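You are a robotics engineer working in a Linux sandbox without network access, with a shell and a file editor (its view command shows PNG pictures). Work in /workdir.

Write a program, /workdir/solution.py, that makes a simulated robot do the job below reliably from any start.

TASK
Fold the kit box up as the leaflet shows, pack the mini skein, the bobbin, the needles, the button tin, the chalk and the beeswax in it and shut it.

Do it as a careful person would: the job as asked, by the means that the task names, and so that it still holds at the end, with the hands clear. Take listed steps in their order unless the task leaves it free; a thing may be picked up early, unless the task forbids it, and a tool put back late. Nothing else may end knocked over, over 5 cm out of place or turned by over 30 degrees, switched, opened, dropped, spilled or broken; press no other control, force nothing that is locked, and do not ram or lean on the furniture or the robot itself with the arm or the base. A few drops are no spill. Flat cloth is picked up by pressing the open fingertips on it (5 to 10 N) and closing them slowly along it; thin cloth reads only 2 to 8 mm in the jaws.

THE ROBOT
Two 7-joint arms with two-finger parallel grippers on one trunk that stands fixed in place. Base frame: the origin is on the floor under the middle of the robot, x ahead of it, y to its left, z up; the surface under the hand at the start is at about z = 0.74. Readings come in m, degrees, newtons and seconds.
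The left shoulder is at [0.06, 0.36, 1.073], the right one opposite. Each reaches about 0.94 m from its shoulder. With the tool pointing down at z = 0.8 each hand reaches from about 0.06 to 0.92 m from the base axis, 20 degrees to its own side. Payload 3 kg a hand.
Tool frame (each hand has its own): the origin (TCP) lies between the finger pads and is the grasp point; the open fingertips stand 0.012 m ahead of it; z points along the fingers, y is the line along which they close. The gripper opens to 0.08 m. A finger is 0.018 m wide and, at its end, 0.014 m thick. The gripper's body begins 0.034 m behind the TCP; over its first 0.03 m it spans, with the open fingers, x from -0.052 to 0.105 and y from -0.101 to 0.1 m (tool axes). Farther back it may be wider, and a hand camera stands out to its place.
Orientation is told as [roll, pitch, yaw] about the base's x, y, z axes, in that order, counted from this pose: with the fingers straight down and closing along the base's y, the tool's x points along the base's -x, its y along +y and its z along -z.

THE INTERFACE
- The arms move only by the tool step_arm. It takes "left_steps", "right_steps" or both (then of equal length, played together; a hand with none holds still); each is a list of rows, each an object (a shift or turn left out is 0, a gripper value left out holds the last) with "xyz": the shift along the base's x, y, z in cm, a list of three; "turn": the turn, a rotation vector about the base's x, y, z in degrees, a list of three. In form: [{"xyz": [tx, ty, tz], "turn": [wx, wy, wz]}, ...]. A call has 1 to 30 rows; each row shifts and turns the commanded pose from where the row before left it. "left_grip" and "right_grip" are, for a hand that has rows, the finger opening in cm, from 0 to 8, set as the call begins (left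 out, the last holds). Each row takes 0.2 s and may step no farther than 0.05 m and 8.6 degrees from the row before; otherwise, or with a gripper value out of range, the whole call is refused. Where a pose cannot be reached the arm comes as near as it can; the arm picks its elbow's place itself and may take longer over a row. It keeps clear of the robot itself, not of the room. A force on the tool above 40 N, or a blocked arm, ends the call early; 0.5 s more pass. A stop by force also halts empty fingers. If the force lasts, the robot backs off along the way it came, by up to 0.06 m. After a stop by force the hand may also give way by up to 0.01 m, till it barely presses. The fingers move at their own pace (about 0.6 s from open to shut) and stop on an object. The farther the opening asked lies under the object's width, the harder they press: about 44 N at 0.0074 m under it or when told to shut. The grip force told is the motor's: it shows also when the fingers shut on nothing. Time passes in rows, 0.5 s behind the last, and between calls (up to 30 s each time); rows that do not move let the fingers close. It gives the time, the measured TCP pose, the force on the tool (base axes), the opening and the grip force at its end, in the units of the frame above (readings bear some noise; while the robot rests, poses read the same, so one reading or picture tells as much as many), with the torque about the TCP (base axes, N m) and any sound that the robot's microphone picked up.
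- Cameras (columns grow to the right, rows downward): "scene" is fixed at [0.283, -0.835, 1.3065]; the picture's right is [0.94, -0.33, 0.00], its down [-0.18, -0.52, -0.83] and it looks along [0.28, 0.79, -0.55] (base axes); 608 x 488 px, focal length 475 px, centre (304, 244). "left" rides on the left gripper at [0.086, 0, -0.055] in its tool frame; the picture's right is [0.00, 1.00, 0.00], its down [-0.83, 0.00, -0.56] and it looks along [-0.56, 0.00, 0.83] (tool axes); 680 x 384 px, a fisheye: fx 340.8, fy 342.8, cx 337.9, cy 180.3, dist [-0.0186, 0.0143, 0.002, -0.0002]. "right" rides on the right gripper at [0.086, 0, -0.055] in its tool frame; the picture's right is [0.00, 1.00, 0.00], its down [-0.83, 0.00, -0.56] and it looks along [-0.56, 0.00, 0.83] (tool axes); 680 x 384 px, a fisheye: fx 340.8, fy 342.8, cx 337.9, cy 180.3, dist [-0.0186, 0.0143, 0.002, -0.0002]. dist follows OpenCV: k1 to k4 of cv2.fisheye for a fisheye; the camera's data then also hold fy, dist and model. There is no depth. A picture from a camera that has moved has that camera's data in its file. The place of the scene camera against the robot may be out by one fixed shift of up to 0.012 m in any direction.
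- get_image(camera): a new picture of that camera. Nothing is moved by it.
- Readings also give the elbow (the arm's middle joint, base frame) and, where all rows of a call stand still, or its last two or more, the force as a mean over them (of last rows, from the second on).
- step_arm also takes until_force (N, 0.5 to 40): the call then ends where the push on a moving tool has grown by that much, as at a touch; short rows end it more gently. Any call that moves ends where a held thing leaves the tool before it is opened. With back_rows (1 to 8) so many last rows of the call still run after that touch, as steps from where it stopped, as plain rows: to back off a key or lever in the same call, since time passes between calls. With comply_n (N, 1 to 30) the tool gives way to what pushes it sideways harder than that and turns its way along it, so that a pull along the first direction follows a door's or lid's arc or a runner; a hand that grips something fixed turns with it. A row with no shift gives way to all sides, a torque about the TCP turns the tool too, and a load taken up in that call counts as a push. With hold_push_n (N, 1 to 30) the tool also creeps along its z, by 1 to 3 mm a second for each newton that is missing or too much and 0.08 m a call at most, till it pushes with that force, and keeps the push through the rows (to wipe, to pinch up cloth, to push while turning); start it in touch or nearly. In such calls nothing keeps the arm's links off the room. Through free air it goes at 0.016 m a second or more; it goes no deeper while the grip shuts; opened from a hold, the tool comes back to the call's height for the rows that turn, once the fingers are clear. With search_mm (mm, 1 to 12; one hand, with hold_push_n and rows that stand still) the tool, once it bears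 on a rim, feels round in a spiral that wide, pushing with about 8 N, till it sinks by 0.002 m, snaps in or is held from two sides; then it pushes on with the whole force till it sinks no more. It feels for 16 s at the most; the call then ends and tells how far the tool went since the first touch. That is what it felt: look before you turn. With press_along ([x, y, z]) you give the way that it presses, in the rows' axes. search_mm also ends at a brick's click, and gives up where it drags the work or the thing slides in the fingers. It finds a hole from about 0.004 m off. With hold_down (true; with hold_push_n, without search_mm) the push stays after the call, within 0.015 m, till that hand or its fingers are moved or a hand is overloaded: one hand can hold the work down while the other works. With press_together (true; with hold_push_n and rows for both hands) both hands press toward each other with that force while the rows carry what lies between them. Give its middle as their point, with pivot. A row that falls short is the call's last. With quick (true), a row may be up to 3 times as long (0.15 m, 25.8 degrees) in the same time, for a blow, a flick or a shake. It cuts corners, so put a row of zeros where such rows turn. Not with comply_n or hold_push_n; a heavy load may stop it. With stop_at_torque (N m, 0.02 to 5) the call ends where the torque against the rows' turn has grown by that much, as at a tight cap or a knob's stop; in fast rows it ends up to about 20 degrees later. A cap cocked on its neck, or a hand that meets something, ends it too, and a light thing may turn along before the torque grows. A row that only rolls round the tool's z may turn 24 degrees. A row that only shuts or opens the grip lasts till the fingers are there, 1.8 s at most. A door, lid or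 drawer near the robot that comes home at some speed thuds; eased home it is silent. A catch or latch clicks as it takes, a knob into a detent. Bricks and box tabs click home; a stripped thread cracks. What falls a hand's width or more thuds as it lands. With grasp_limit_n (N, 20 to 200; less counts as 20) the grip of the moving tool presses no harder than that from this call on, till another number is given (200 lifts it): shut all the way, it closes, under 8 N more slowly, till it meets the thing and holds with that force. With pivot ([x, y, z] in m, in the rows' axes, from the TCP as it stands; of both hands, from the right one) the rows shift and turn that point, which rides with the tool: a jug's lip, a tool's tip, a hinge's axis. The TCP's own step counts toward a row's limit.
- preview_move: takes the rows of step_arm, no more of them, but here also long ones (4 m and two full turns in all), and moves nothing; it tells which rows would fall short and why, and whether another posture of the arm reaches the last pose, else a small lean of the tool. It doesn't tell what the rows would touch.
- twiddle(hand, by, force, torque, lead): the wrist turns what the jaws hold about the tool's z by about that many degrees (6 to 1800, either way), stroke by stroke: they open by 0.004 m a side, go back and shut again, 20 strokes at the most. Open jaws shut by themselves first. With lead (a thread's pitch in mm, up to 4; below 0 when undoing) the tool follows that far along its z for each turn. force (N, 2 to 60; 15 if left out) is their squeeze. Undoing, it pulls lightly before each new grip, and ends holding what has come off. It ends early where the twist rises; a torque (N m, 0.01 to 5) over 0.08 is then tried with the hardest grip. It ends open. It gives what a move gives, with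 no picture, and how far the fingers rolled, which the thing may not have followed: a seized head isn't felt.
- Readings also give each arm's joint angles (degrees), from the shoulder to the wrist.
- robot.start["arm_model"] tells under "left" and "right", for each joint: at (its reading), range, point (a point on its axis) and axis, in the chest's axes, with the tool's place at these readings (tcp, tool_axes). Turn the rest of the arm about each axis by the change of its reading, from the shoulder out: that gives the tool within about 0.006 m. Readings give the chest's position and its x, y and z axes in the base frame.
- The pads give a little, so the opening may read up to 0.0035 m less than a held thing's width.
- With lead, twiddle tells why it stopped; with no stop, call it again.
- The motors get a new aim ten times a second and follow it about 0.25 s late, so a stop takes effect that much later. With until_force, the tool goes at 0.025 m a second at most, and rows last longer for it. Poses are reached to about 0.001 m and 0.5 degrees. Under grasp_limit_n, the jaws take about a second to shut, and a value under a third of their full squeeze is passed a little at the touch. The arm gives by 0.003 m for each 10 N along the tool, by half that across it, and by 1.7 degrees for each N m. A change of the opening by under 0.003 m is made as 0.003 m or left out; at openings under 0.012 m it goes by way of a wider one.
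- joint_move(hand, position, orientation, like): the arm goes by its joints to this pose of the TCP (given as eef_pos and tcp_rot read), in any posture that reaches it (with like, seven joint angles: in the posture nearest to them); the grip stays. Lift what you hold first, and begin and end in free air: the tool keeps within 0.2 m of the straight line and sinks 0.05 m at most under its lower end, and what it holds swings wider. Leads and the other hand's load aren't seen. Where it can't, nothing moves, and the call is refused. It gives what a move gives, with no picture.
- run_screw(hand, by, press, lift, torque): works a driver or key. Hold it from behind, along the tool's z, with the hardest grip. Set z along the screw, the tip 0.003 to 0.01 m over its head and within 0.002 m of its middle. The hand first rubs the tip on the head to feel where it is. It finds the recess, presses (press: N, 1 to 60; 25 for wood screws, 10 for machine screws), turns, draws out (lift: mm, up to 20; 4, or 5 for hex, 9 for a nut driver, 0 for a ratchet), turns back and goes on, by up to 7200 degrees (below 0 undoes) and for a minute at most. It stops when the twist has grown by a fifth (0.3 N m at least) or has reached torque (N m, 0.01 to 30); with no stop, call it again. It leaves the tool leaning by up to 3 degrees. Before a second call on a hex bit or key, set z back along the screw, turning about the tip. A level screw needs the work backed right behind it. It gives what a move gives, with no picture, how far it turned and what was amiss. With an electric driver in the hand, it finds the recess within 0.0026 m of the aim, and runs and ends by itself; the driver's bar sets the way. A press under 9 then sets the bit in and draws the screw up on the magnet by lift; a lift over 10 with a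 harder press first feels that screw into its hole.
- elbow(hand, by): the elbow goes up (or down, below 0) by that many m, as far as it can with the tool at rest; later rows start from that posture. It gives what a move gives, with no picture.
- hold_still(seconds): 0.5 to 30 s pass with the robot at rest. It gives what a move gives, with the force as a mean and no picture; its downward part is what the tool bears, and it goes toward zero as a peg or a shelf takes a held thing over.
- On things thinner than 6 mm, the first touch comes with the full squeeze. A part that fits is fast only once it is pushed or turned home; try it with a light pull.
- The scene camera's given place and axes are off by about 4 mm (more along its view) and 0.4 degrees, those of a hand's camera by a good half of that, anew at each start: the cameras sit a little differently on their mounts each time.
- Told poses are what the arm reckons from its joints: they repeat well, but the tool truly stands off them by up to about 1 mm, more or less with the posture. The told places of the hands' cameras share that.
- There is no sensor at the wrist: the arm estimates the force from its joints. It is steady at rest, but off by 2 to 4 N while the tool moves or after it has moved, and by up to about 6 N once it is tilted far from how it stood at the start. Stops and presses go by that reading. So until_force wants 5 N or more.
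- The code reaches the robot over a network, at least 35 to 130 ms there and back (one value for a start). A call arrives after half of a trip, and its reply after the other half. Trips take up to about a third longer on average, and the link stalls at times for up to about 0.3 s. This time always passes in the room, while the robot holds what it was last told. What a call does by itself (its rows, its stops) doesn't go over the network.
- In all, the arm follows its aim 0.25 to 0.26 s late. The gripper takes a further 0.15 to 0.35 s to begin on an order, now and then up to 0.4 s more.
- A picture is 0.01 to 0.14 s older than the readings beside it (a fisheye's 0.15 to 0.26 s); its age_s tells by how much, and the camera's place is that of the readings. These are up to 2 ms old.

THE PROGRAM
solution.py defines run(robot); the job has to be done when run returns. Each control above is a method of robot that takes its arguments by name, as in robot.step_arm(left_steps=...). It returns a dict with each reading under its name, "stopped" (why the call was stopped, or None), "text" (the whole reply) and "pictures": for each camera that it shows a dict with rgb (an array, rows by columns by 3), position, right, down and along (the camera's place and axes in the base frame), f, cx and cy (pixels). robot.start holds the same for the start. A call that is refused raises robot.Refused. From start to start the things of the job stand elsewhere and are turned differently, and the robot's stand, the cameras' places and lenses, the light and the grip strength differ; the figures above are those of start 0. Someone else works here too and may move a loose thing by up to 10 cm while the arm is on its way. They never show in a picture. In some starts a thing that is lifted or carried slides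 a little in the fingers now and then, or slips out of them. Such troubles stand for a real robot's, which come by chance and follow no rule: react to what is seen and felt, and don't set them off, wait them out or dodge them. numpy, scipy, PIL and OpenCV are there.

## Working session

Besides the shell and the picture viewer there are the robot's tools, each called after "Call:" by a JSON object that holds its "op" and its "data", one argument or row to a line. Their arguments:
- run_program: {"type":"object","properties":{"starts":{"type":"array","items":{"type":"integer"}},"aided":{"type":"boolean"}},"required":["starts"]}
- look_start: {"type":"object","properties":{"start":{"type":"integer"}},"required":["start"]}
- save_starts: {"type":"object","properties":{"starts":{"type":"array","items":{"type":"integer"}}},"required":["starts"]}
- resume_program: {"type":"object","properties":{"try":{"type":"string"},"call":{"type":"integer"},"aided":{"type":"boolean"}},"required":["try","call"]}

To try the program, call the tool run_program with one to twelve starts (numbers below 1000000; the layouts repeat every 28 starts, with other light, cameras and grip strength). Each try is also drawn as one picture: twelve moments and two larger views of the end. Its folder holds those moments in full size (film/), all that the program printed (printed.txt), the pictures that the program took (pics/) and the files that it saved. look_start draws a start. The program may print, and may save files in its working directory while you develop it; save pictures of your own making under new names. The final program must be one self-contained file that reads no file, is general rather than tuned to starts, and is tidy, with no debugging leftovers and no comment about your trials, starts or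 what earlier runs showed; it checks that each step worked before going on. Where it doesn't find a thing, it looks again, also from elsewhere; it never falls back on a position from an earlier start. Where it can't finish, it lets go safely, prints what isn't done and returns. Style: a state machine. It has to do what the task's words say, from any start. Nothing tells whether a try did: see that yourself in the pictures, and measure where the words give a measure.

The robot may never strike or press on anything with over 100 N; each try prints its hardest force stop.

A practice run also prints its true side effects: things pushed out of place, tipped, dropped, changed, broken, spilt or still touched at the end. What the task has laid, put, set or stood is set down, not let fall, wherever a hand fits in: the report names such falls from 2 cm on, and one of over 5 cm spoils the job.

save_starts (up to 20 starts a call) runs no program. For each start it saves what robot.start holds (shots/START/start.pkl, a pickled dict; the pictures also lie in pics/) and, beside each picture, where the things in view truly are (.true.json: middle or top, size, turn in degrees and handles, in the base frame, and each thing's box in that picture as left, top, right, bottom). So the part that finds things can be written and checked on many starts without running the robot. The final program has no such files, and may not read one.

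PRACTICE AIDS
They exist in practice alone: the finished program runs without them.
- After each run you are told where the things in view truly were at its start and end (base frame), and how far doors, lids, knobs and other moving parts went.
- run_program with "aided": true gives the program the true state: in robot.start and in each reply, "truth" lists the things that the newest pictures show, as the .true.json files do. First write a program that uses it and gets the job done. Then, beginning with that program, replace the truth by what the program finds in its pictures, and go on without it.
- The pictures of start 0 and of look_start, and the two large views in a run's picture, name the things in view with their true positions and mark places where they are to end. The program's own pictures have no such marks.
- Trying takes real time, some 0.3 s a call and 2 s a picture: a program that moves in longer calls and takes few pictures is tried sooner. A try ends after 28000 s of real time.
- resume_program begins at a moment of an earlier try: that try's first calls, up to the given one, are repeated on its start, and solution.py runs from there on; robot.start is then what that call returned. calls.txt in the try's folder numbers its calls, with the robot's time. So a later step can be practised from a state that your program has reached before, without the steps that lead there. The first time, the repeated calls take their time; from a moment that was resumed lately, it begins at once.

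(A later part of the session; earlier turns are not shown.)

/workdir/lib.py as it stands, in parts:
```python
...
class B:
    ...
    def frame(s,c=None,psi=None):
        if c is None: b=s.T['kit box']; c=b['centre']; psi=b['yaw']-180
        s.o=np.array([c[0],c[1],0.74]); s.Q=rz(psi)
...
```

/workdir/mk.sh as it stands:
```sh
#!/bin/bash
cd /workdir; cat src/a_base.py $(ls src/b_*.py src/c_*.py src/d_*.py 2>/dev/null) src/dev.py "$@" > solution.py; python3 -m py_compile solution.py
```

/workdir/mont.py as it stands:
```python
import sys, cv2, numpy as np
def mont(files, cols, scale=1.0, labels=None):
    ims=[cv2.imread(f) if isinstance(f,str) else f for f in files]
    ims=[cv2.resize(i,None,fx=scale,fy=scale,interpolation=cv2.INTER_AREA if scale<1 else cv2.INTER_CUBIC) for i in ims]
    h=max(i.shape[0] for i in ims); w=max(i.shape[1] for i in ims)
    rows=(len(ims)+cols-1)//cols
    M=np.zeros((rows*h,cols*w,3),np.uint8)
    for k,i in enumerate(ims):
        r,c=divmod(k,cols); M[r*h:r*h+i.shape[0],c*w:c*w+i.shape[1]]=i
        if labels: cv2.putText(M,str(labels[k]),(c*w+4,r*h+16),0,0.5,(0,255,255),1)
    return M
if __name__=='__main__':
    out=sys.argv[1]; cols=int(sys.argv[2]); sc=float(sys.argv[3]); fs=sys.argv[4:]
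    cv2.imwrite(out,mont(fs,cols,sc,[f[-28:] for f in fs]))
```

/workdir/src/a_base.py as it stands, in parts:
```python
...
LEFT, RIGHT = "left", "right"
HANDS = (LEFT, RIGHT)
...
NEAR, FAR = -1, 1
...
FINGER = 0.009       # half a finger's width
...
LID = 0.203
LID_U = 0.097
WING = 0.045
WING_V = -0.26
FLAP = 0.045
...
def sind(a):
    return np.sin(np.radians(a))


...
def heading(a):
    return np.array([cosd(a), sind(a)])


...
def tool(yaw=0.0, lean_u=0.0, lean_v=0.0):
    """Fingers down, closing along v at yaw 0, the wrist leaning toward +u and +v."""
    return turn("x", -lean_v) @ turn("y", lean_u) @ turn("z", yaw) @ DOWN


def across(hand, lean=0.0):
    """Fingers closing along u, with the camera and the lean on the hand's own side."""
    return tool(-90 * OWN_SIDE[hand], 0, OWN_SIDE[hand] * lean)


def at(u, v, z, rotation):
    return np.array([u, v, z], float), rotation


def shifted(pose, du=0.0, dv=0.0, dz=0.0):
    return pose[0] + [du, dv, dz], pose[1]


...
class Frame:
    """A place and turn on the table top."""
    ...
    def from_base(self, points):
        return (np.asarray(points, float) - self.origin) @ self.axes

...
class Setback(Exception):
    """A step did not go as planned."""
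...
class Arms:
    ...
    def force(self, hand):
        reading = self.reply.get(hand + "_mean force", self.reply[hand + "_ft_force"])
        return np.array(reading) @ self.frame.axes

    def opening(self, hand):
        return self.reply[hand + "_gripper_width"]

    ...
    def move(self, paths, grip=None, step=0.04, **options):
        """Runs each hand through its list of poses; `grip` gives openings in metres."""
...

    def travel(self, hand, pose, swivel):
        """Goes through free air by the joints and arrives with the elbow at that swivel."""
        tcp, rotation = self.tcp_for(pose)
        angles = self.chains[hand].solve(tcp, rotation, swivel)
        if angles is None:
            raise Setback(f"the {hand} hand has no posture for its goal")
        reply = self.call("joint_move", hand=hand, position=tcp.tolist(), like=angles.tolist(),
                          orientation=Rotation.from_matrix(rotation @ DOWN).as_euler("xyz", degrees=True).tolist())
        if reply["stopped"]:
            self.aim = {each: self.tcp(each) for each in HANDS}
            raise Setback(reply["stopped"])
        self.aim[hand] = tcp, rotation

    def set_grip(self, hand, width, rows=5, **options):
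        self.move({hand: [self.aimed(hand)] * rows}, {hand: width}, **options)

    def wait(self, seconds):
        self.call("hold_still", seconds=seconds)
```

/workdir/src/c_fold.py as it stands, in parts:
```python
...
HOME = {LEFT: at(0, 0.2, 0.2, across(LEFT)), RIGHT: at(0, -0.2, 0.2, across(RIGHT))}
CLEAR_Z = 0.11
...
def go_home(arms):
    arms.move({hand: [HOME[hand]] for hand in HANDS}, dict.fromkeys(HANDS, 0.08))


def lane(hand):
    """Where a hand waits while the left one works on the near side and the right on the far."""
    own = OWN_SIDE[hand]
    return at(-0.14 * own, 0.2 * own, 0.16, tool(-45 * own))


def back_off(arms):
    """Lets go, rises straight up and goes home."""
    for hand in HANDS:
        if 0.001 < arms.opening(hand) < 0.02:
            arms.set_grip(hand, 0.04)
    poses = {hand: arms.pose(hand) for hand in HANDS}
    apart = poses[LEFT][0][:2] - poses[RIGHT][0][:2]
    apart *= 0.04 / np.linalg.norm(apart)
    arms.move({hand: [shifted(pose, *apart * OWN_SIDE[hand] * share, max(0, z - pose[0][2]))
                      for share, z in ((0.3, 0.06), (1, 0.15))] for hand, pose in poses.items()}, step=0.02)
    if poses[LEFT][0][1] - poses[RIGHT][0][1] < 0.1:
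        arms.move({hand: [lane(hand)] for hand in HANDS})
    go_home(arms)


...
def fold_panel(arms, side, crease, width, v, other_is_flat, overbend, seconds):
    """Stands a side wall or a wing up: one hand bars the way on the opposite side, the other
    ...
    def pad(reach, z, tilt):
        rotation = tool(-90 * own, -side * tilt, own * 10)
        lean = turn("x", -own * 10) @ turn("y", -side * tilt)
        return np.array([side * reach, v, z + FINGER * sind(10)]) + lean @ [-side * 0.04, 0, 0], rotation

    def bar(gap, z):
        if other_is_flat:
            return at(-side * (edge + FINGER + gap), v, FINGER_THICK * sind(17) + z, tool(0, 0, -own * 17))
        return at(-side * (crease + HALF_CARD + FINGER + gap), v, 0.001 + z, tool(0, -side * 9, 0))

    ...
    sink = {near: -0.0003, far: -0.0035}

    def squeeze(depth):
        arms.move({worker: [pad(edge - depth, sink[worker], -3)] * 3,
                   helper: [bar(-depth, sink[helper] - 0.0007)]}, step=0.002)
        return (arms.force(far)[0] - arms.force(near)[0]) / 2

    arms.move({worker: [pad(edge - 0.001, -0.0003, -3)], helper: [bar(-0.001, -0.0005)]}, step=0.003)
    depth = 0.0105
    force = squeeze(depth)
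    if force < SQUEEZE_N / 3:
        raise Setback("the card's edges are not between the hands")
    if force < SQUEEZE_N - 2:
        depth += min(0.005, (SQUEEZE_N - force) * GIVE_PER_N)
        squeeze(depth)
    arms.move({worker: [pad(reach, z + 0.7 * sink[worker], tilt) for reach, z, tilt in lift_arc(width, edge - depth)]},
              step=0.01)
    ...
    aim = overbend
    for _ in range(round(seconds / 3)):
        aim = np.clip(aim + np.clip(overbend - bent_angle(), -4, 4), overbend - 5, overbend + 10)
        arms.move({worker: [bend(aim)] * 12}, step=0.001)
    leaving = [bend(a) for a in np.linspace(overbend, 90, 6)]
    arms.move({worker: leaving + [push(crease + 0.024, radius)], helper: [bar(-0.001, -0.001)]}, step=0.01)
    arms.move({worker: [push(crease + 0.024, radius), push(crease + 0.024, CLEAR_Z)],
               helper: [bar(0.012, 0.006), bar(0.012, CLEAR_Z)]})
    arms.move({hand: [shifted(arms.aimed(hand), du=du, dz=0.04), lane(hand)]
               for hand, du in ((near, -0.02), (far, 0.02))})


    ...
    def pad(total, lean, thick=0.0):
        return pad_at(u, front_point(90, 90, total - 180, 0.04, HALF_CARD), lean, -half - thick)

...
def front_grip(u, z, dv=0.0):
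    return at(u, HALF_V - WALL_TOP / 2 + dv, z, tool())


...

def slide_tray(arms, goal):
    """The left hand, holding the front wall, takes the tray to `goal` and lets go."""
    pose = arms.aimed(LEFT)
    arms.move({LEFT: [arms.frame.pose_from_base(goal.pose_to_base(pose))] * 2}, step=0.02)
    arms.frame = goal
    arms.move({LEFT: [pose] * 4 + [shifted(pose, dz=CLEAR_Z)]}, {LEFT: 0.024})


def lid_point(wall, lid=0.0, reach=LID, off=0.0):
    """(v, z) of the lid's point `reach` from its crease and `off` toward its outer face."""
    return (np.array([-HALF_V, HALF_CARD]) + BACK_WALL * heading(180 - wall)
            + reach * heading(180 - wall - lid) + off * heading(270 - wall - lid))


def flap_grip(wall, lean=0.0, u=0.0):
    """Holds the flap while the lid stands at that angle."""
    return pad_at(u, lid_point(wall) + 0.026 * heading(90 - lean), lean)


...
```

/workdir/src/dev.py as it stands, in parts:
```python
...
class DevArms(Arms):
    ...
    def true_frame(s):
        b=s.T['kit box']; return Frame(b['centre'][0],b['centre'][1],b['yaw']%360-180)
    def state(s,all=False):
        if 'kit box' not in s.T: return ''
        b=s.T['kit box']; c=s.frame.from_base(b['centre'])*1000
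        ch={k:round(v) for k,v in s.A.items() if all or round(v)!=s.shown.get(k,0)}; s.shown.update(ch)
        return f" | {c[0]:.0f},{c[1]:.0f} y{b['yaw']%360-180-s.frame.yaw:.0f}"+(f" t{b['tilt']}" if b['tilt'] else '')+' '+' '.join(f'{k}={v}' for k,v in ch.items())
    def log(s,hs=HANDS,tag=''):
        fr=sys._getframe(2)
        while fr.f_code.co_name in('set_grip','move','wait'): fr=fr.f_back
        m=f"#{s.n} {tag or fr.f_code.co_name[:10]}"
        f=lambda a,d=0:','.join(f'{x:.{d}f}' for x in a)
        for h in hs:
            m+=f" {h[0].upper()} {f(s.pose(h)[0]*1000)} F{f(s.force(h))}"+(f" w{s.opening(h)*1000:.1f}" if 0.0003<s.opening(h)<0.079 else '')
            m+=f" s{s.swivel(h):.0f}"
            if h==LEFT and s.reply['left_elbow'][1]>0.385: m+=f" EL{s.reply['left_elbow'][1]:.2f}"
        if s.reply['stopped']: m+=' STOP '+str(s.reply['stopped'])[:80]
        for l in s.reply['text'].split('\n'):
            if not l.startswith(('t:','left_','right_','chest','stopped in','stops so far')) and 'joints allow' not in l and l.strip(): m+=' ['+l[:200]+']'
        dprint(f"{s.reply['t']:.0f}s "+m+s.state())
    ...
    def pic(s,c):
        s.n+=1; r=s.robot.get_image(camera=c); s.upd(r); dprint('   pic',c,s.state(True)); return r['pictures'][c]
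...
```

```bash
cd /workdir && head -9 runs/075_start5/log.txt | cut -c1-150; ls runs/075_start5/pics; cat runs/075_start5/calls.txt | tail -45 | head -12; python3 mont.py v/m.png 3 0.85 $(ls runs/075_start5/pics/*.png | tail -3)
```

```text
205s #1 roll_front L -50,139,74 F0,-1,2 w39.5 s5 | 0,0 y0 t1 RBE=-10 RS=90 IW=2 WT=3 RFE=92 FW=87 RW=1 LBE=-13 LFE=92
212s #3 roll_front L -49,101,51 F-2,3,12 w39.5 s4 | 1,-4 y-1 IW=10 WT=80 RFE=101 FW=91 LFE=101 LS=88
219s #4 roll_front L -51,103,19 F-1,-5,5 w40.3 s-3 | 0,1 y0 IW=56 WT=98 RFE=92 FW=90 LFE=92 LS=91
221s #5 roll_front L -50,101,20 F-4,-4,13 w16.8 s-2 | 0,2 y0 IW=87 WT=80 RFE=90 FW=89 LFE=90 LS=89
224s #6 latch_fron L -49,103,20 F-2,2,15 w9.0 s-3 | 1,0 y0 RS=89 IW=108 WT=72 FW=90 LS=88
225s #7 latch_fron L -50,104,13 F0,-3,2 w14.0 s-3 | 0,0 y0 RS=90 IW=102 WT=77 LS=89
228s #8 latch_fron L -49,103,10 F-6,3,27 w9.2 s-3 [heard: click, click] | 1,-1 y0 IW=99 WT=81
230s #9 latch_fron L -50,103,11 F-0,-3,2 w9.2 s-3 | 0,0 y0 
232s #10 leave_wall R -102,-74,110 F-0,-2,-0 w39.5 s-1 | 0,0 y0 
142_scene.json
142_scene.png
157_scene.json
157_scene.png
158_right.json
158_right.png
78 189.6 s step_arm
79 193.6 s step_arm
80 196.2 s hold_still
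81 199.5 s step_arm
82 204.7 s step_arm
83 211.7 s step_arm
84 212.5 s step_arm
85 218.8 s step_arm
86 221.4 s step_arm
87 224.1 s step_arm
88 225.3 s step_arm
89 228.4 s step_arm
```

View /workdir/v/m.png

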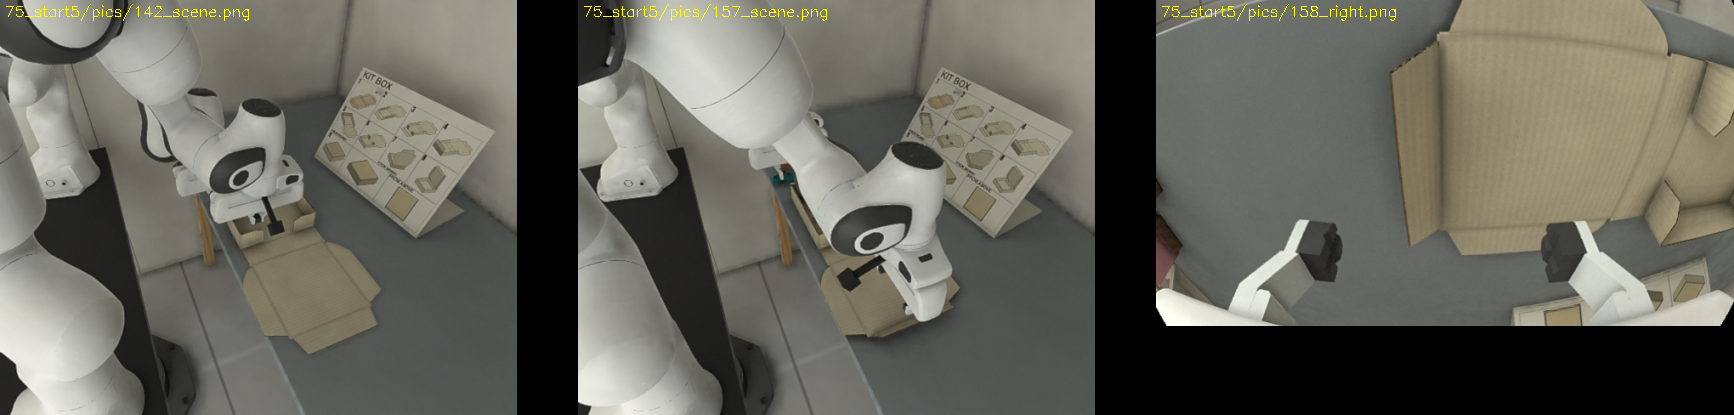

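```bash
cd /workdir
cat > src/c_shut.py <<'E'


# ---------------------------------------------------------------------------------- shutting

def front_finger(v, z, lean):
    """The left hand's shut fingers before the front wall."""
    return at(0, v, z, across(LEFT, lean))


def lid_finger(wall, lid, reach, lean=35):
    """The right hand's shut fingers on the lid's outer face, or under its end while it is low."""
    total = wall + lid
    if total + lean < 90:
        place = lid_point(wall, lid, LID, 0.002) - 0.011 * heading(lean) - 0.02 * heading(90 + lean)
    else:
        place = lid_point(wall, lid, reach, 0.002 + FINGER * abs(sind(total + lean)))
    return at(0, *place, across(RIGHT, lean))


def bar_front(arms, **along):
    arms.move({LEFT: [front_finger(0.13, CLEAR_Z, 10), front_finger(0.125, 0.04, 25), front_finger(0.117, 0.04, 25)],
               **along}, {LEFT: 0})


def stand_lid(arms):
    """Holds the lid up by its flap until the crease keeps it high enough for a hand to get under."""
    def grip(wall):
        return flap_grip(wall, max(0, wall - 45))

    arms.set_grip(RIGHT, 0.08, rows=1)
    bar_front(arms, right=[shifted(grip(0), dv=-0.01, dz=0.09), shifted(grip(0), dv=-0.01)])
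    arms.move({RIGHT: [grip(0)] * 7}, {RIGHT: 0})
    if not 0.001 < arms.opening(RIGHT) < 0.006:
        raise Setback("the flap is not in the jaws")
    arms.move({RIGHT: [grip(wall) for wall in (*range(5, 95, 5), 90, 90)]}, step=0.025)
    arms.wait(10)
    arms.move({RIGHT: [grip(wall) for wall in range(85, 35, -5)]}, step=0.025)
    arms.move({RIGHT: [grip(40)] * 3 + [shifted(grip(40), dz=0.065)]}, {RIGHT: 0.05})


def shut_lid(arms, wall):
    """The right hand pushes the lid over from behind; the left one bars the tray's way at
    first and then tucks the flap in behind the front wall."""
    low = 0.055

    def push(lid):
        return lid_finger(91 if lid < 75 else 90, lid, low, np.interp(lid, [10, 50], [35, 10]))

    def tuck(flap):
        edge = lid_point(90, 72) + FLAP * heading(18 - flap)
        return front_finger(*(edge + 0.0105 * heading(-20) - 0.008 * heading(70)), 20)

    under = lid_finger(wall - 4, 0, LID)
    arms.move({RIGHT: [shifted(under, dv=-0.08, dz=0.17), shifted(under, dv=-0.07), under]}, {RIGHT: 0})
    arms.move({RIGHT: [lid_finger(angle, 3, LID - 0.02) for angle in np.linspace(wall, 85, 7)]
               + [lid_finger(88, 3, reach) for reach in (0.16, 0.1, low, low, low)]}, step=0.02)
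    arms.move({RIGHT: [push(lid) for lid in range(6, 58, 2)]}, step=0.005)
    arms.move({LEFT: [front_finger(*place) for place in ((0.14, 0.045, 22), (0.16, 0.06, 15), (0.165, 0.08, 15))],
               RIGHT: [push(lid) for lid in (57, 60, 66, 72, 72)]})
    arms.move({LEFT: [tuck(flap) for flap in range(40, 110, 10)] + [front_finger(0.102, 0.064, 20)] * 3}, step=0.008)
    arms.move({RIGHT: [push(lid) for lid in (*range(73, 83), 82, 82, 82)]})
    arms.move({LEFT: [front_finger(0.14, 0.075, 20), front_finger(0.16, 0.12, 10), HOME[LEFT]]})
    arms.move({RIGHT: [push(lid) for lid in range(83, 95)]})
    arms.wait(10)
    arms.move({RIGHT: [shifted(push(94), dz=0.02)]}, step=0.005)
    arms.move({RIGHT: [shifted(push(94), dv=-0.03, dz=0.08), HOME[RIGHT]]})
E
cat > src/c_pack.py <<'E'


# ----------------------------------------------------------------------------------- packing

CARRY_Z = 0.085
GRASP_Z = 0.0065
RELEASE_Z = 0.0125   # the palm just clears the walls
GRASP_MARGIN = 0.009
GENTLE_N, FIRM_N = 20, 200
TURNING_V = 0.25     # beyond this the hand keeps its yaw, for the room's wall may be near


def sweep_hand(start, end, yaw_start, yaw_end, z):
    """A level path from one (u, v) to another that does its turning near the box."""
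    start, end = np.array(start), np.array(end)
    inner = [np.array([place[0], min(place[1], TURNING_V)]) for place in (start, end)]
    shares = np.linspace(0, 1, 2 + int(abs(yaw_end - yaw_start) / 60))
    middle = [at(*(inner[0] + (inner[1] - inner[0]) * s), z, tool(yaw_start + (yaw_end - yaw_start) * s))
              for s in shares]
    return [at(*start, z, tool(yaw_start))] + middle + [at(*end, z, tool(yaw_end))]


def pick(arms, place, yaw, width):
    def pose(z):
        return at(*place, z, tool(yaw))

    arms.move({LEFT: [pose(0.03)]}, {LEFT: width + 2 * GRASP_MARGIN})
    arms.move({LEFT: [pose(GRASP_Z)]}, step=0.006, until_force=12)
    arms.move({LEFT: [pose(GRASP_Z)] * 6}, {LEFT: 0}, grasp_limit_n=GENTLE_N)
    if not 0.7 * width < arms.opening(LEFT) < width + 0.008:
        raise Setback("the thing is not squarely in the jaws")


def put(arms, place, yaw, slot):
    def pose(z):
        return at(*slot, z, across(LEFT))

    arms.move({LEFT: sweep_hand(place, slot, yaw, -90, CARRY_Z) + [pose(0.03)]})
    arms.move({LEFT: [pose(RELEASE_Z)]}, step=0.006, until_force=10)
    arms.move({LEFT: [pose(RELEASE_Z)] * 4 + [pose(CARRY_Z)]}, {LEFT: arms.opening(LEFT) + 0.012}, grasp_limit_n=FIRM_N)
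E
cat > e.py <<'E'
LOUD=False
SL={'needles':(-0.038,-0.05,0.024),'button tin':(-0.038,0.021,0.046),'bobbin':(-0.038,0.069,0.034),'mini skein':(0.038,-0.0575,0.035),'chalk':(0.038,0.0105,0.04),'beeswax':(0.038,0.066,0.035)}
IT={'mini skein':(0.419,0.186,85),'bobbin':(0.54,0.451,-90),'needles':(0.577,0.351,84),'button tin':(0.641,0.221,-90),'chalk':(0.461,0.264,158),'beeswax':(0.628,0.452,153+90)}
def main(a):
    a.frame=Frame(0.517,-0.011,0)
    def lanes():
        a.frame=Frame(a.frame.x,a.frame.y-0.0,a.frame.yaw)
    a.travel(RIGHT,lane(RIGHT,WING_V),-45)
    for side in (NEAR,FAR):
        fold_panel(a,side,LID_U,WING,WING_V,side==NEAR,162,6); a.frame=a.true_frame(); print(a.state(True))
    go_home(a); a.pic('left'); a.pic('right'); a.frame=a.true_frame()
    a.move({RIGHT:[at(-0.05,-0.4,0.2,across(RIGHT))]})
    here=(0,0.2)
    for n,(x,y,yw) in IT.items():
        p=a.frame.from_base([x,y,0])[:2]; yaw=(yw+90-a.frame.yaw+180)%180-180
        if n in('bobbin','button tin'): yaw=0
        a.move({LEFT:sweep_hand(here,p,-90,yaw,0.1)},{LEFT:0.08}); a.pic('left')
        pick(a,p,yaw,SL[n][2]); put(a,p,yaw,SL[n][:2]); here=SL[n][:2]
    go_home(a); a.pic('left'); a.pic('right'); a.frame=a.true_frame()
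    stand_lid(a); a.wait(1); a.pic('right'); print(a.state(True))
    shut_lid(a,24); a.wait(3); a.pic('left'); a.pic('right'); a.pic('scene')
E
python3 - <<'E'
s=open('/workdir/src/c_fold.py').read()
s=s.replace('''def lane(hand):''','''def lane(hand, v=0.0):''').replace("return at(-0.14 * own, 0.2 * own, 0.16, tool(-45 * own))","return at(-0.14 * own, v + 0.2 * own, 0.16, tool(-45 * own))")
s=s.replace("    arms.move({hand: [lane(hand)] for hand in HANDS})\n    arms.move({worker: [pad(edge + 0.011","    arms.move({hand: [lane(hand, v)] for hand in HANDS})\n    arms.move({worker: [pad(edge + 0.011")
s=s.replace("dz=0.04), lane(hand)]","dz=0.04), lane(hand, v)]")
open('/workdir/src/c_fold.py','w').write(s)
E
./mk.sh e.py; tail -2 runs/075_start5/calls.txt
```

```text
121 310.9 s get_image
122 311.1 s get_image
```

Call:
{"op": "resume_program", "data": {
  "try": "075_start5",
  "call": 120,
  "aided": true
}}

```text
start 5: the program ran to its end; ended at 359 s after 19 calls; force stops 1, the hardest at 40 N; side effects: none; picture: runs/076_start5/film.png
truly, at the start (base frame, m): kit box middle [0.52, -0.049, 0.741], turned -178.0 degrees; mini skein middle [0.419, 0.186, 0.75], turned 85.0 degrees; kit box inside top [0.52, -0.051, 0.743], turned -178.0 degrees; bobbin middle [0.54, 0.451, 0.75], turned 163.0 degrees; needles middle [0.577, 0.351, 0.748], turned 84.0 degrees; button tin middle [0.641, 0.221, 0.749], turned 156.0 degrees; chalk middle [0.461, 0.264, 0.748], turned 158.0 degrees; beeswax middle [0.628, 0.452, 0.748], turned 153.0 degrees; kit box front wall middle [0.516, 0.084, 0.741], turned to -0.0 degrees (shut 90.0, open 0.0); kit box wall top middle [0.516, 0.114, 0.741], turned to -0.0 degrees (shut 90.0, open 0.0);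 kit box inner wall middle [0.515, 0.143, 0.741], turned to 0.0 degrees (shut 90.0, open 0.0); kit box left front ear middle [0.644, 0.087, 0.741], turned to -0.0 degrees (shut 90.0, open 0.0); kit box left side middle [0.648, -0.046, 0.741], turned to 0.0 degrees (shut 90.0, open 0.0); kit box right front ear middle [0.389, 0.08, 0.741], turned to -0.0 degrees (shut 90.0, open 0.0); kit box right side middle [0.392, -0.053, 0.741], turned to 0.0 degrees (shut 90.0, open 0.0); kit box back wall middle [0.524, -0.182, 0.741], turned to -0.0 degrees (shut 90.0, open 0.0)
truly, at the end (base frame, m): kit box middle [0.517, -0.009, 0.741], turned 180.0 degrees; mini skein middle [0.419, 0.186, 0.75], turned 85.0 degrees; kit box inside top [0.517, -0.01, 0.743], turned 180.0 degrees; bobbin middle [0.54, 0.451, 0.75], turned 163.0 degrees; needles middle [0.577, 0.351, 0.748], turned 84.0 degrees; button tin middle [0.641, 0.221, 0.749], turned 156.0 degrees; chalk middle [0.461, 0.264, 0.748], turned 158.0 degrees; beeswax middle [0.628, 0.452, 0.748], turned 153.0 degrees; kit box left lid wing middle [0.634, -0.274, 0.742], turned to 1.3 degrees (shut 90.0, open 0.0); kit box right lid wing middle [0.42, -0.273, 0.763], turned to 95.0 degrees (shut 90.0, open 0.0); kit box lid middle [0.516, -0.27, 0.742], turned to -0.6 degrees (shut 90.0, open 0.0); kit box lid flap middle [0.515, -0.386, 0.758], turned to 49.7 degrees (shut 90.0, open 0.0); kit box left back ear middle [0.589, -0.112, 0.768], turned to 90.8 degrees (shut 90.0, open 0.0); kit box right back ear middle [0.444, -0.11, 0.768], turned to 91.9 degrees (shut 90.0, open 0.0); kit box back wall middle [0.516, -0.142, 0.742], turned to 0.5 degrees (shut 90.0, open 0.0); kit box right side middle [0.416, -0.008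, 0.768], turned to 89.9 degrees (shut 90.0, open 0.0)
truly, parts that move: kit box front wall turns from 90 (shut) to 0 (open) degrees: -0 at the start, -0 to 90.9 on the way, 89.5 at the end; kit box wall top turns from 90 (shut) to 0 (open) degrees: -0 at the start, -0 to 97.6 on the way, 81.4 at the end; kit box inner wall turns from 90 (shut) to 0 (open) degrees: 0 at the start, 0 to 107.7 on the way, 97.7 at the end; kit box left front ear turns from 90 (shut) to 0 (open) degrees: -0 at the start, -0 to 101.1 on the way, 89.6 at the end; kit box left side turns from 90 (shut) to 0 (open) degrees: 0 at the start, 0 to 90.7 on the way, 89.6 at the end; kit box right front ear turns from 90 (shut) to 0 (open) degrees: -0 at the start, -0 to 101 on the way, 89.6 at the end; kit box right side turns from 90 (shut) to 0 (open) degrees: 0 at the start, 0 to 90.2 on the way, 89.9 at the end; kit box back wall turns from 90 (shut) to 0 (open) degrees: -0 at the start, -0.4 to 2.9 on the way, 0.5 at the end
 | 0,0 y0 RFE=90 RS=90 WT=81 FL=50 IW=98 FW=90 LID=-1 RW=95 RBE=92 LFE=90 LS=90 BW=0 LW=1 LBE=91
END SETBACK stopped in row 4 (left hand): the force on the tool passed its limit at 40 N (the readings are from after the stop); the commanded pose is now the measured one
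END  | 0,0 y0 RFE=90 RS=90 WT=81 FL=50 IW=98 FW=90 LID=-1 RW=95 RBE=92 LFE=90 LS=90 BW=0 LW=1 LBE=91
```

```bash
cd /workdir && cut -c1-200 runs/076_start5/log.txt; tail -6 runs/076_start5/calls.txt
```

```text
314s #1 travel R 140,-460,160 F-0,-1,0 s-42 | 0,1 y0 RFE=90 RS=90 WT=81 FL=50 IW=98 FW=90 LID=-2 RW=1 RBE=92 LFE=90 LS=90 BW=3
316s #2 fold_panel L -139,-60,160 F-1,-1,1 w39.8 s3 R 140,-460,160 F-1,-2,-1 s-42 | 0,1 y0 LW=1 LBE=91
319s #3 fold_panel L -109,-260,8 F-1,-3,3 s14 R 159,-260,8 F0,-1,2 s-44 | 0,1 y0 
321s #4 fold_panel L -109,-259,3 F-2,-2,3 s13 R 159,-260,5 F1,-1,-1 s-44 | 0,1 y0 t1 
322s #5 fold_panel L -102,-260,3 F-5,-2,2 s14 R 151,-260,5 F4,-1,1 s-43 | 0,2 y0 BW=2
324s #6 squeeze L -103,-262,2 F-24,-1,6 s14 R 149,-262,4 F25,-2,1 s-42 | -2,0 y0 t1 LID=0 RW=2
329s #7 fold_panel L -84,-263,32 F-14,-1,11 s24 | -4,0 y0 t1 RW=62 BW=1
334s #8 fold_panel L -155,-260,5 F-1,-2,2 s1 R 149,-260,4 F1,-1,-0 s-43 | -2,1 y0 LID=-2 RW=29 BW=2 LW=0
336s #9 fold_panel L -114,-261,26 F-6,-3,3 s1 R 149,-260,4 F4,-0,3 s-43 | -2,1 y0 RW=84 LW=1
339s #10 fold_panel L -76,-261,12 F-5,-1,6 s1 | 0,1 y0 t1 LID=0 RW=164 BW=1 LW=2
342s #11 fold_panel L -76,-261,12 F-4,-1,5 s1 | 0,1 y0 t1 RW=163
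345s #12 fold_panel L -76,-261,13 F-3,-1,5 s1 | 0,1 y0 t1 RW=161
348s #13 fold_panel L -130,-260,32 F-0,-2,1 s1 R 149,-260,4 F1,-2,1 s-43 | 0,2 y0 LID=-1 RW=95 BW=0 LW=1
349s #14 fold_panel L -130,-260,109 F-2,-0,1 s1 R 162,-261,115 F-0,-1,0 s-43 | 0,2 y0 
351s #15 fold_panel L -140,-60,159 F-1,-1,1 s1 R 139,-460,161 F-0,-2,-1 s-42 | 0,2 y0 
352s #16 fold_panel L -140,-61,159 F-1,-1,2 s1 R 140,-460,161 F-1,-3,0 s-42 | 0,0 y0 
355s #17 fold_panel R 109,-260,9 F1,-1,0 s-53 L -116,-260,4 F-1,-2,2 s-3 | 0,0 y0 
357s #18 fold_panel R 109,-260,5 F-1,-2,1 s-53 L -116,-260,1 F-0,-2,4 s-3 | 0,0 y0 
358s #19 fold_panel R 104,-261,4 F-1,-1,2 s-53 L -111,-259,1 F-1,-2,2 s-3 STOP stopped in row 4 (left hand): the force on the tool passed its limit at 40 N (th | 0,0 y0 
134 349.1 s step_arm
135 351.4 s step_arm
136 352.2 s step_arm
137 355.0 s step_arm
138 357.1 s step_arm
139 358.5 s step_arm
```

```bash
cd /workdir && python3 - <<'E'
s=open('src/a_base.py').read()
s=s.replace('''    def travel(self, hand, pose, swivel):''','''    def creep(self, poses, grip, step, rest=0):
        """A short move on the table top, where a fingertip's chatter can trip the force stop."""
        for tries_left in (2, 1, 0):
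            try:
                return self.move({hand: [pose] * (1 + rest) for hand, pose in poses.items()}, grip, step)
            except Setback:
                if not tries_left:
                    raise

    def travel(self, hand, pose, swivel):''')
open('src/a_base.py','w').write(s)
s=open('src/c_fold.py').read()
old=s[s.index("    arms.move({worker: [pad(edge + 0.011"):s.index("    depth = 0.0105")]
new='''    grip = {worker: 0.08, helper: 0 if other_is_flat else 0.08}
    skim = -0.0003 if other_is_flat else 0.0015
    # The squeeze makes the far arm give upward and the near one downward.
    sink = {near: -0.0003, far: -0.0035}

    def squeeze(depth):
        arms.creep({worker: pad(edge - depth, sink[worker], -3), helper: bar(-depth, sink[helper] - 0.0007)},
                   grip, 0.002, rest=2)
        return (arms.force(far)[0] - arms.force(near)[0]) / 2

    arms.move({worker: [pad(edge + 0.011, 0.14, -3), pad(edge + 0.007, 0.02, -3), pad(edge + 0.007, 0.004, -3)],
               helper: [bar(0.012, 0.14), bar(0.007, 0.02), bar(0.007, 0.004)]}, grip)
    arms.creep({worker: pad(edge + 0.007, 0, -3), helper: bar(0.007, skim)}, grip, 0.0008)
    arms.creep({worker: pad(edge - 0.001, -0.0003, -3), helper: bar(-0.001, skim)}, grip, 0.0017)
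'''
s=s.replace(old,new)
open('src/c_fold.py','w').write(s)
s=open('src/dev.py').read()
s=s.replace("('set_grip','move','wait')","('set_grip','move','wait','creep')")
open('src/dev.py','w').write(s)
s=open('e.py').read()
s=s.replace("    a.travel(RIGHT,lane(RIGHT,WING_V),-45)\n    for side in (NEAR,FAR):","    a.frame=a.true_frame()\n    for side in (FAR,):")
open('e.py','w').write(s)
E
./mk.sh e.py
```

```text
(no output)
```

Call:
{"op": "resume_program", "data": {
  "try": "076_start5",
  "call": 136,
  "aided": true
}}

```text
start 5: the program ran to its end; ended at 420 s after 29 calls; force stops 1, the hardest at 40 N; side effects: none; picture: runs/077_start5/film.png
truly, at the start (base frame, m): kit box middle [0.52, -0.049, 0.741], turned -178.0 degrees; mini skein middle [0.419, 0.186, 0.75], turned 85.0 degrees; kit box inside top [0.52, -0.051, 0.743], turned -178.0 degrees; bobbin middle [0.54, 0.451, 0.75], turned 163.0 degrees; needles middle [0.577, 0.351, 0.748], turned 84.0 degrees; button tin middle [0.641, 0.221, 0.749], turned 156.0 degrees; chalk middle [0.461, 0.264, 0.748], turned 158.0 degrees; beeswax middle [0.628, 0.452, 0.748], turned 153.0 degrees; kit box front wall middle [0.516, 0.084, 0.741], turned to -0.0 degrees (shut 90.0, open 0.0); kit box wall top middle [0.516, 0.114, 0.741], turned to -0.0 degrees (shut 90.0, open 0.0); kit box inner wall middle [0.515, 0.143, 0.741], turned to 0.0 degrees (shut 90.0, open 0.0); kit box left front ear middle [0.644, 0.087, 0.741], turned to -0.0 degrees (shut 90.0, open 0.0); kit box left side middle [0.648, -0.046, 0.741], turned to 0.0 degrees (shut 90.0, open 0.0); kit box right front ear middle [0.389, 0.08, 0.741], turned to -0.0 degrees (shut 90.0, open 0.0); kit box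 right side middle [0.392, -0.053, 0.741], turned to 0.0 degrees (shut 90.0, open 0.0); kit box back wall middle [0.524, -0.182, 0.741], turned to -0.0 degrees (shut 90.0, open 0.0)
truly, at the end (base frame, m): kit box middle [0.516, -0.009, 0.741], turned -180.0 degrees; mini skein middle [0.553, -0.065, 0.753], turned 0.0 degrees; kit box inside top [0.516, -0.011, 0.743], turned -180.0 degrees; bobbin middle [0.54, 0.451, 0.75], turned 163.0 degrees; needles middle [0.577, 0.351, 0.748], turned 84.0 degrees; button tin middle [0.641, 0.221, 0.749], turned 156.0 degrees; chalk middle [0.461, 0.264, 0.748], turned 158.0 degrees; beeswax middle [0.628, 0.452, 0.748], turned 153.0 degrees; kit box lid flap middle [0.518, -0.386, 0.758], turned to 49.7 degrees (shut 90.0, open 0.0); kit box right lid wing middle [0.422, -0.274, 0.763], turned to 94.9 degrees (shut 90.0, open 0.0); kit box lid middle [0.517, -0.27, 0.742], turned to -1.1 degrees (shut 90.0, open 0.0); kit box left lid wing middle [0.612, -0.274, 0.763], turned to 96.0 degrees (shut 90.0, open 0.0); kit box back wall middle [0.517, -0.142, 0.742], turned to 0.9 degrees (shut 90.0, open 0.0); kit box right back ear middle [0.444, -0.112, 0.768], turned to 91.9 degrees (shut 90.0, open 0.0); kit box front wall middle [0.516, 0.098, 0.768], turned to 89.5 degrees (shut 90.0, open 0.0); kit box wall top middle [0.516, 0.095, 0.795], turned to 81.4 degrees (shut 90.0, open 0.0)
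truly, parts that move: kit box front wall turns from 90 (shut) to 0 (open) degrees: -0 at the start, -0 to 89.5 on the way, 89.5 at the end; kit box wall top turns from 90 (shut) to 0 (open) degrees: -0 at the start, -0 to 81.4 on the way, 81.4 at the end; kit box inner wall turns from 90 (shut) to 0 (open) degrees: 0 at the start, 0 to 97.7 on the way, 97.7 at the end; kit box left front ear turns from 90 (shut) to 0 (open) degrees: -0 at the start, -0 to 89.6 on the way, 89.6 at the end; kit box left side turns from 90 (shut) to 0 (open) degrees: 0 at the start, 0 to 89.6 on the way, 89.6 at the end; kit box right front ear turns from 90 (shut) to 0 (open) degrees: -0 at the start, -0 to -0 on the way, -0 at the end; kit box right side turns from 90 (shut) to 0 (open) degrees: 0 at the start, 0 to 90 on the way, 89.9 at the end; kit box back wall turns from 90 (shut) to 0 (open) degrees: -0 at the start, -0 to 2.9 on the way, 0.9 at the end
 | 0,0 y0 RS=90 RBE=92 FL=50 BW=1 WT=81 RW=95 IW=98 LBE=91 LW=96 FW=90 LS=90 LID=-1 LFE=90
END SETBACK stopped in row 2 (left hand): the force on the tool passed its limit at 40 N (the readings are from after the stop); the commanded pose is now the measured one
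END  | 0,0 y0 RS=90 RBE=92 FL=50 BW=1 WT=81 RW=95 IW=98 LBE=91 LW=96 FW=90 LS=90 LID=-1 LFE=90
```

```bash
cd /workdir; cut -c1-170 runs/077_start5/log.txt
```

```text
353s #1 fold_panel L -141,-60,161 F-1,-2,1 s1 R 140,-460,161 F0,-1,0 s-42 | 0,0 y0 RS=90 RBE=92 FL=50 WT=81 RW=95 IW=98 LBE=91 LW=1 FW=90 LS=90
356s #2 fold_panel R 108,-260,7 F0,-2,0 s-53 L -115,-259,5 F-2,-1,2 s-3 | 0,0 y0 LID=-1 LFE=90
358s #3 fold_panel R 108,-260,5 F0,-0,2 s-53 L -115,-259,3 F-1,-0,2 s-3 | 0,0 y0 
359s #4 fold_panel R 101,-261,4 F5,-1,2 s-53 L -107,-260,3 F-3,-1,2 s-3 | 0,0 y0 BW=1
362s #5 squeeze R 99,-262,3 F24,-2,2 s-52 L -108,-262,3 F-22,2,8 s-3 | -2,-1 y0 t1 RW=116 LID=0
368s #6 fold_panel R 82,-260,33 F10,-2,7 s3 | -1,-1 y0 BW=0 RW=128 LW=58
373s #7 fold_panel R 154,-260,7 F-0,-0,2 s26 L -107,-259,1 F-1,-2,2 s-3 | 0,0 y0 RW=95 LW=26
375s #8 fold_panel R 113,-260,30 F5,-3,3 s24 L -108,-261,1 F-7,-3,3 s-3 | -2,0 y0 LW=81
378s #9 fold_panel R 75,-260,14 F4,-1,4 s22 | -2,0 y0 BW=1 LW=162 LID=-1
381s #10 fold_panel R 75,-260,14 F4,-1,4 s22 | -1,0 y0 
384s #11 fold_panel R 75,-260,13 F4,-1,4 s22 | -1,0 y0 LW=163
386s #12 fold_panel R 129,-260,33 F-1,-2,1 s25 L -107,-260,1 F-1,-2,5 s-3 | -1,0 y0 LW=96
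388s #13 fold_panel R 129,-260,111 F-0,-2,1 s24 L -120,-259,111 F-2,-2,1 s-2 | -1,0 y0 
390s #14 fold_panel L -141,-60,161 F-1,-3,1 s1 R 139,-459,160 F0,-0,1 s19 | -1,0 y0 
393s #15 go_home L -0,200,201 F-0,-2,1 s0 R -0,-200,201 F-1,-1,1 s-1 | 0,0 y0 
   pic left  | 0,0 y0 RS=90 RBE=92 FL=50 BW=1 WT=81 RW=95 IW=98 LBE=91 LW=96 FW=90 LS=90 LID=-1 LFE=90
   pic right  | 0,0 y0 RS=90 RBE=92 FL=50 BW=1 WT=81 RW=95 IW=98 LBE=91 LW=96 FW=90 LS=90 LID=-1 LFE=90
395s #18 main R -51,-400,201 F1,-1,1 s-15 | 0,0 y0 
399s #19 main L -98,196,101 F-1,-2,2 s-0 | 0,0 y0 
   pic left  | 0,0 y0 RS=90 RBE=92 FL=50 BW=1 WT=81 RW=95 IW=98 LBE=91 LW=96 FW=90 LS=90 LID=-1 LFE=90
401s #21 pick L -98,196,30 F-0,-0,4 w52.6 s-2 | 0,0 y0 
403s #22 pick L -97,195,8 F0,-1,6 w52.6 s-1 | 0,0 y0 
406s #23 pick L -97,195,9 F0,-1,7 w33.3 s-2 | 0,0 y0 
410s #24 put L 37,-56,30 F-1,-1,1 w33.3 s2 | 0,0 y0 
411s #25 put L 38,-57,13 F0,-2,3 w33.3 s2 | 0,0 y0 
413s #26 put L 37,-56,86 F-1,-2,2 w45.4 s2 | 0,0 y0 
418s #27 main L 23,459,100 F-2,-9,1 s-6 | 0,0 y0 
   pic left  | 0,0 y0 RS=90 RBE=92 FL=50 BW=1 WT=81 RW=95 IW=98 LBE=91 LW=96 FW=90 LS=90 LID=-1 LFE=90
420s #29 pick L 24,459,41 F-4,-5,4 w52.1 s-8 STOP stopped in row 2 (left hand): the force on the tool passed its limit at 40 N (th | 0,0 y0 
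```

```bash
cd /workdir && python3 - <<'E'
s=open('src/c_fold.py').read()
s=s.replace('''def slide_tray(arms, goal):''','''def take_front(arms):
    arms.move({LEFT: [front_grip(0, CLEAR_Z), front_grip(0, 0.02)]}, {LEFT: 0.03})
    arms.set_grip(LEFT, 0.005)
    if not 0.007 < arms.opening(LEFT) < 0.012:
        raise Setback("the front wall is not in the jaws")


def slide_tray(arms, goal):''')
open('src/c_fold.py','w').write(s)
E
cat > e.py <<'E'
LOUD=False
SL={'needles':(-0.038,-0.05,0.024),'button tin':(-0.038,0.021,0.046),'bobbin':(-0.038,0.069,0.034),'mini skein':(0.038,-0.0575,0.035),'chalk':(0.038,0.0105,0.04),'beeswax':(0.038,0.066,0.035)}
IT={'mini skein':(0.419,0.186,-5),'bobbin':(0.54,0.451,90),'needles':(0.577,0.351,-6),'button tin':(0.641,0.221,-90),'chalk':(0.461,0.264,-112),'beeswax':(0.628,0.452,93)}
def main(a):
    a.frame=a.true_frame()
    a.move({RIGHT:[at(-0.05,-0.4,0.2,across(RIGHT))]})
    take_front(a); slide_tray(a,Frame(0.517,-0.11,0)); a.frame=a.true_frame()
    here=(0,0.1); y0=0
    for n,(x,y,yaw) in IT.items():
        p=a.frame.from_base([x,y,0])[:2]
        a.move({LEFT:sweep_hand(here,p,y0,yaw,0.1)},{LEFT:0.08}); a.pic('left')
        pick(a,p,yaw,SL[n][2]); put(a,p,yaw,SL[n][:2]); here=SL[n][:2]; y0=-90
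    go_home(a); a.pic('left'); a.pic('right'); a.frame=a.true_frame()
    stand_lid(a); a.wait(1); a.pic('right'); print(a.state(True))
    shut_lid(a,24); a.wait(3); a.pic('left'); a.pic('right'); a.pic('scene')
E
./mk.sh e.py; sed -n '149,153p' runs/077_start5/calls.txt
```

```text
149 388.0 s step_arm
150 390.2 s step_arm
151 393.2 s step_arm
152 393.3 s get_image
153 393.5 s get_image
```

Call:
{"op": "resume_program", "data": {
  "try": "077_start5",
  "call": 151,
  "aided": true
}}

```text
start 5: the program ran to its end; ended at 586 s after 75 calls; force stops 1, the hardest at 40 N; side effects: kit lid is still touched; kit flap is still touched; picture: runs/078_start5/film.png
truly, at the start (base frame, m): kit box middle [0.52, -0.049, 0.741], turned -178.0 degrees; mini skein middle [0.419, 0.186, 0.75], turned 85.0 degrees; kit box inside top [0.52, -0.051, 0.743], turned -178.0 degrees; bobbin middle [0.54, 0.451, 0.75], turned 163.0 degrees; needles middle [0.577, 0.351, 0.748], turned 84.0 degrees; button tin middle [0.641, 0.221, 0.749], turned 156.0 degrees; chalk middle [0.461, 0.264, 0.748], turned 158.0 degrees; beeswax middle [0.628, 0.452, 0.748], turned 153.0 degrees; kit box front wall middle [0.516, 0.084, 0.741], turned to -0.0 degrees (shut 90.0, open 0.0); kit box wall top middle [0.516, 0.114, 0.741], turned to -0.0 degrees (shut 90.0, open 0.0); kit box inner wall middle [0.515, 0.143, 0.741], turned to 0.0 degrees (shut 90.0, open 0.0); kit box left front ear middle [0.644, 0.087, 0.741], turned to -0.0 degrees (shut 90.0, open 0.0); kit box left side middle [0.648, -0.046, 0.741], turned to 0.0 degrees (shut 90.0, open 0.0); kit box right front ear middle [0.389, 0.08, 0.741], turned to -0.0 degrees (shut 90.0, open 0.0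); kit box right side middle [0.392, -0.053, 0.741], turned to 0.0 degrees (shut 90.0, open 0.0); kit box back wall middle [0.524, -0.182, 0.741], turned to -0.0 degrees (shut 90.0, open 0.0)
truly, at the end (base frame, m): kit box middle [0.515, -0.108, 0.741], turned 180.0 degrees; mini skein middle [0.552, -0.166, 0.753], turned 0.0 degrees; kit box inside top [0.515, -0.109, 0.743], turned 180.0 degrees; bobbin middle [0.478, -0.037, 0.753], turned -17.0 degrees; needles middle [0.478, -0.155, 0.751], turned -1.0 degrees; button tin middle [0.478, -0.086, 0.752], turned 156.0 degrees; chalk middle [0.554, -0.097, 0.751], turned -180.0 degrees; beeswax middle [0.554, -0.039, 0.751], turned -31.0 degrees; kit box wall top middle [0.516, -0.004, 0.795], turned to 82.4 degrees (shut 90.0, open 0.0); kit box lid flap middle [0.516, -0.017, 0.83], turned to 98.7 degrees (shut 90.0, open 0.0); kit box inner wall middle [0.516, -0.008, 0.769], turned to 96.7 degrees (shut 90.0, open 0.0); kit box front wall middle [0.516, -0.001, 0.768], turned to 89.5 degrees (shut 90.0, open 0.0); kit box lid middle [0.515, -0.117, 0.823], turned to 74.1 degrees (shut 90.0, open 0.0); kit box back wall middle [0.514, -0.214, 0.768], turned to 89.5 degrees (shut 90.0, open 0.0); kit box left back ear middle [0.587, -0.211, 0.768], turned to 90.9 degrees (shut 90.0, open 0.0); kit box right back ear middle [0.442, -0.209, 0.768], turned to 91.6 degrees (shut 90.0, open 0.0)
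truly, parts that move: kit box front wall turns from 90 (shut) to 0 (open) degrees: -0 at the start, -0 to 90 on the way, 89.5 at the end; kit box wall top turns from 90 (shut) to 0 (open) degrees: -0 at the start, -0 to 82.4 on the way, 82.4 at the end; kit box inner wall turns from 90 (shut) to 0 (open) degrees: 0 at the start, 0 to 98.4 on the way, 96.7 at the end; kit box left front ear turns from 90 (shut) to 0 (open) degrees: -0 at the start, -0 to 90 on the way, 89.6 at the end; kit box left side turns from 90 (shut) to 0 (open) degrees: 0 at the start, 0 to 89.6 on the way, 89.6 at the end; kit box right front ear turns from 90 (shut) to 0 (open) degrees: -0 at the start, -0 to 90 on the way, 89.6 at the end; kit box right side turns from 90 (shut) to 0 (open) degrees: 0 at the start, 0 to 89.9 on the way, 89.9 at the end; kit box back wall turns from 90 (shut) to 0 (open) degrees: -0 at the start, -0 to 90.5 on the way, 89.5 at the end
 | -1,2 y0 WT=82 FW=90 IW=97 LID=-1 LFE=90 RBE=92 RFE=90 LBE=91 FL=50 RW=95 LS=90 RS=90 LW=96 BW=1
END SETBACK stopped in row 12 (right hand): the force on the tool passed its limit at 40 N (the readings are from after the stop); the commanded pose is now the measured one
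END  | -2,2 y0 WT=82 FW=90 IW=97 LID=74 LFE=90 RBE=92 RFE=90 LBE=91 FL=99 RW=95 LS=90 RS=90 LW=96 BW=90
```

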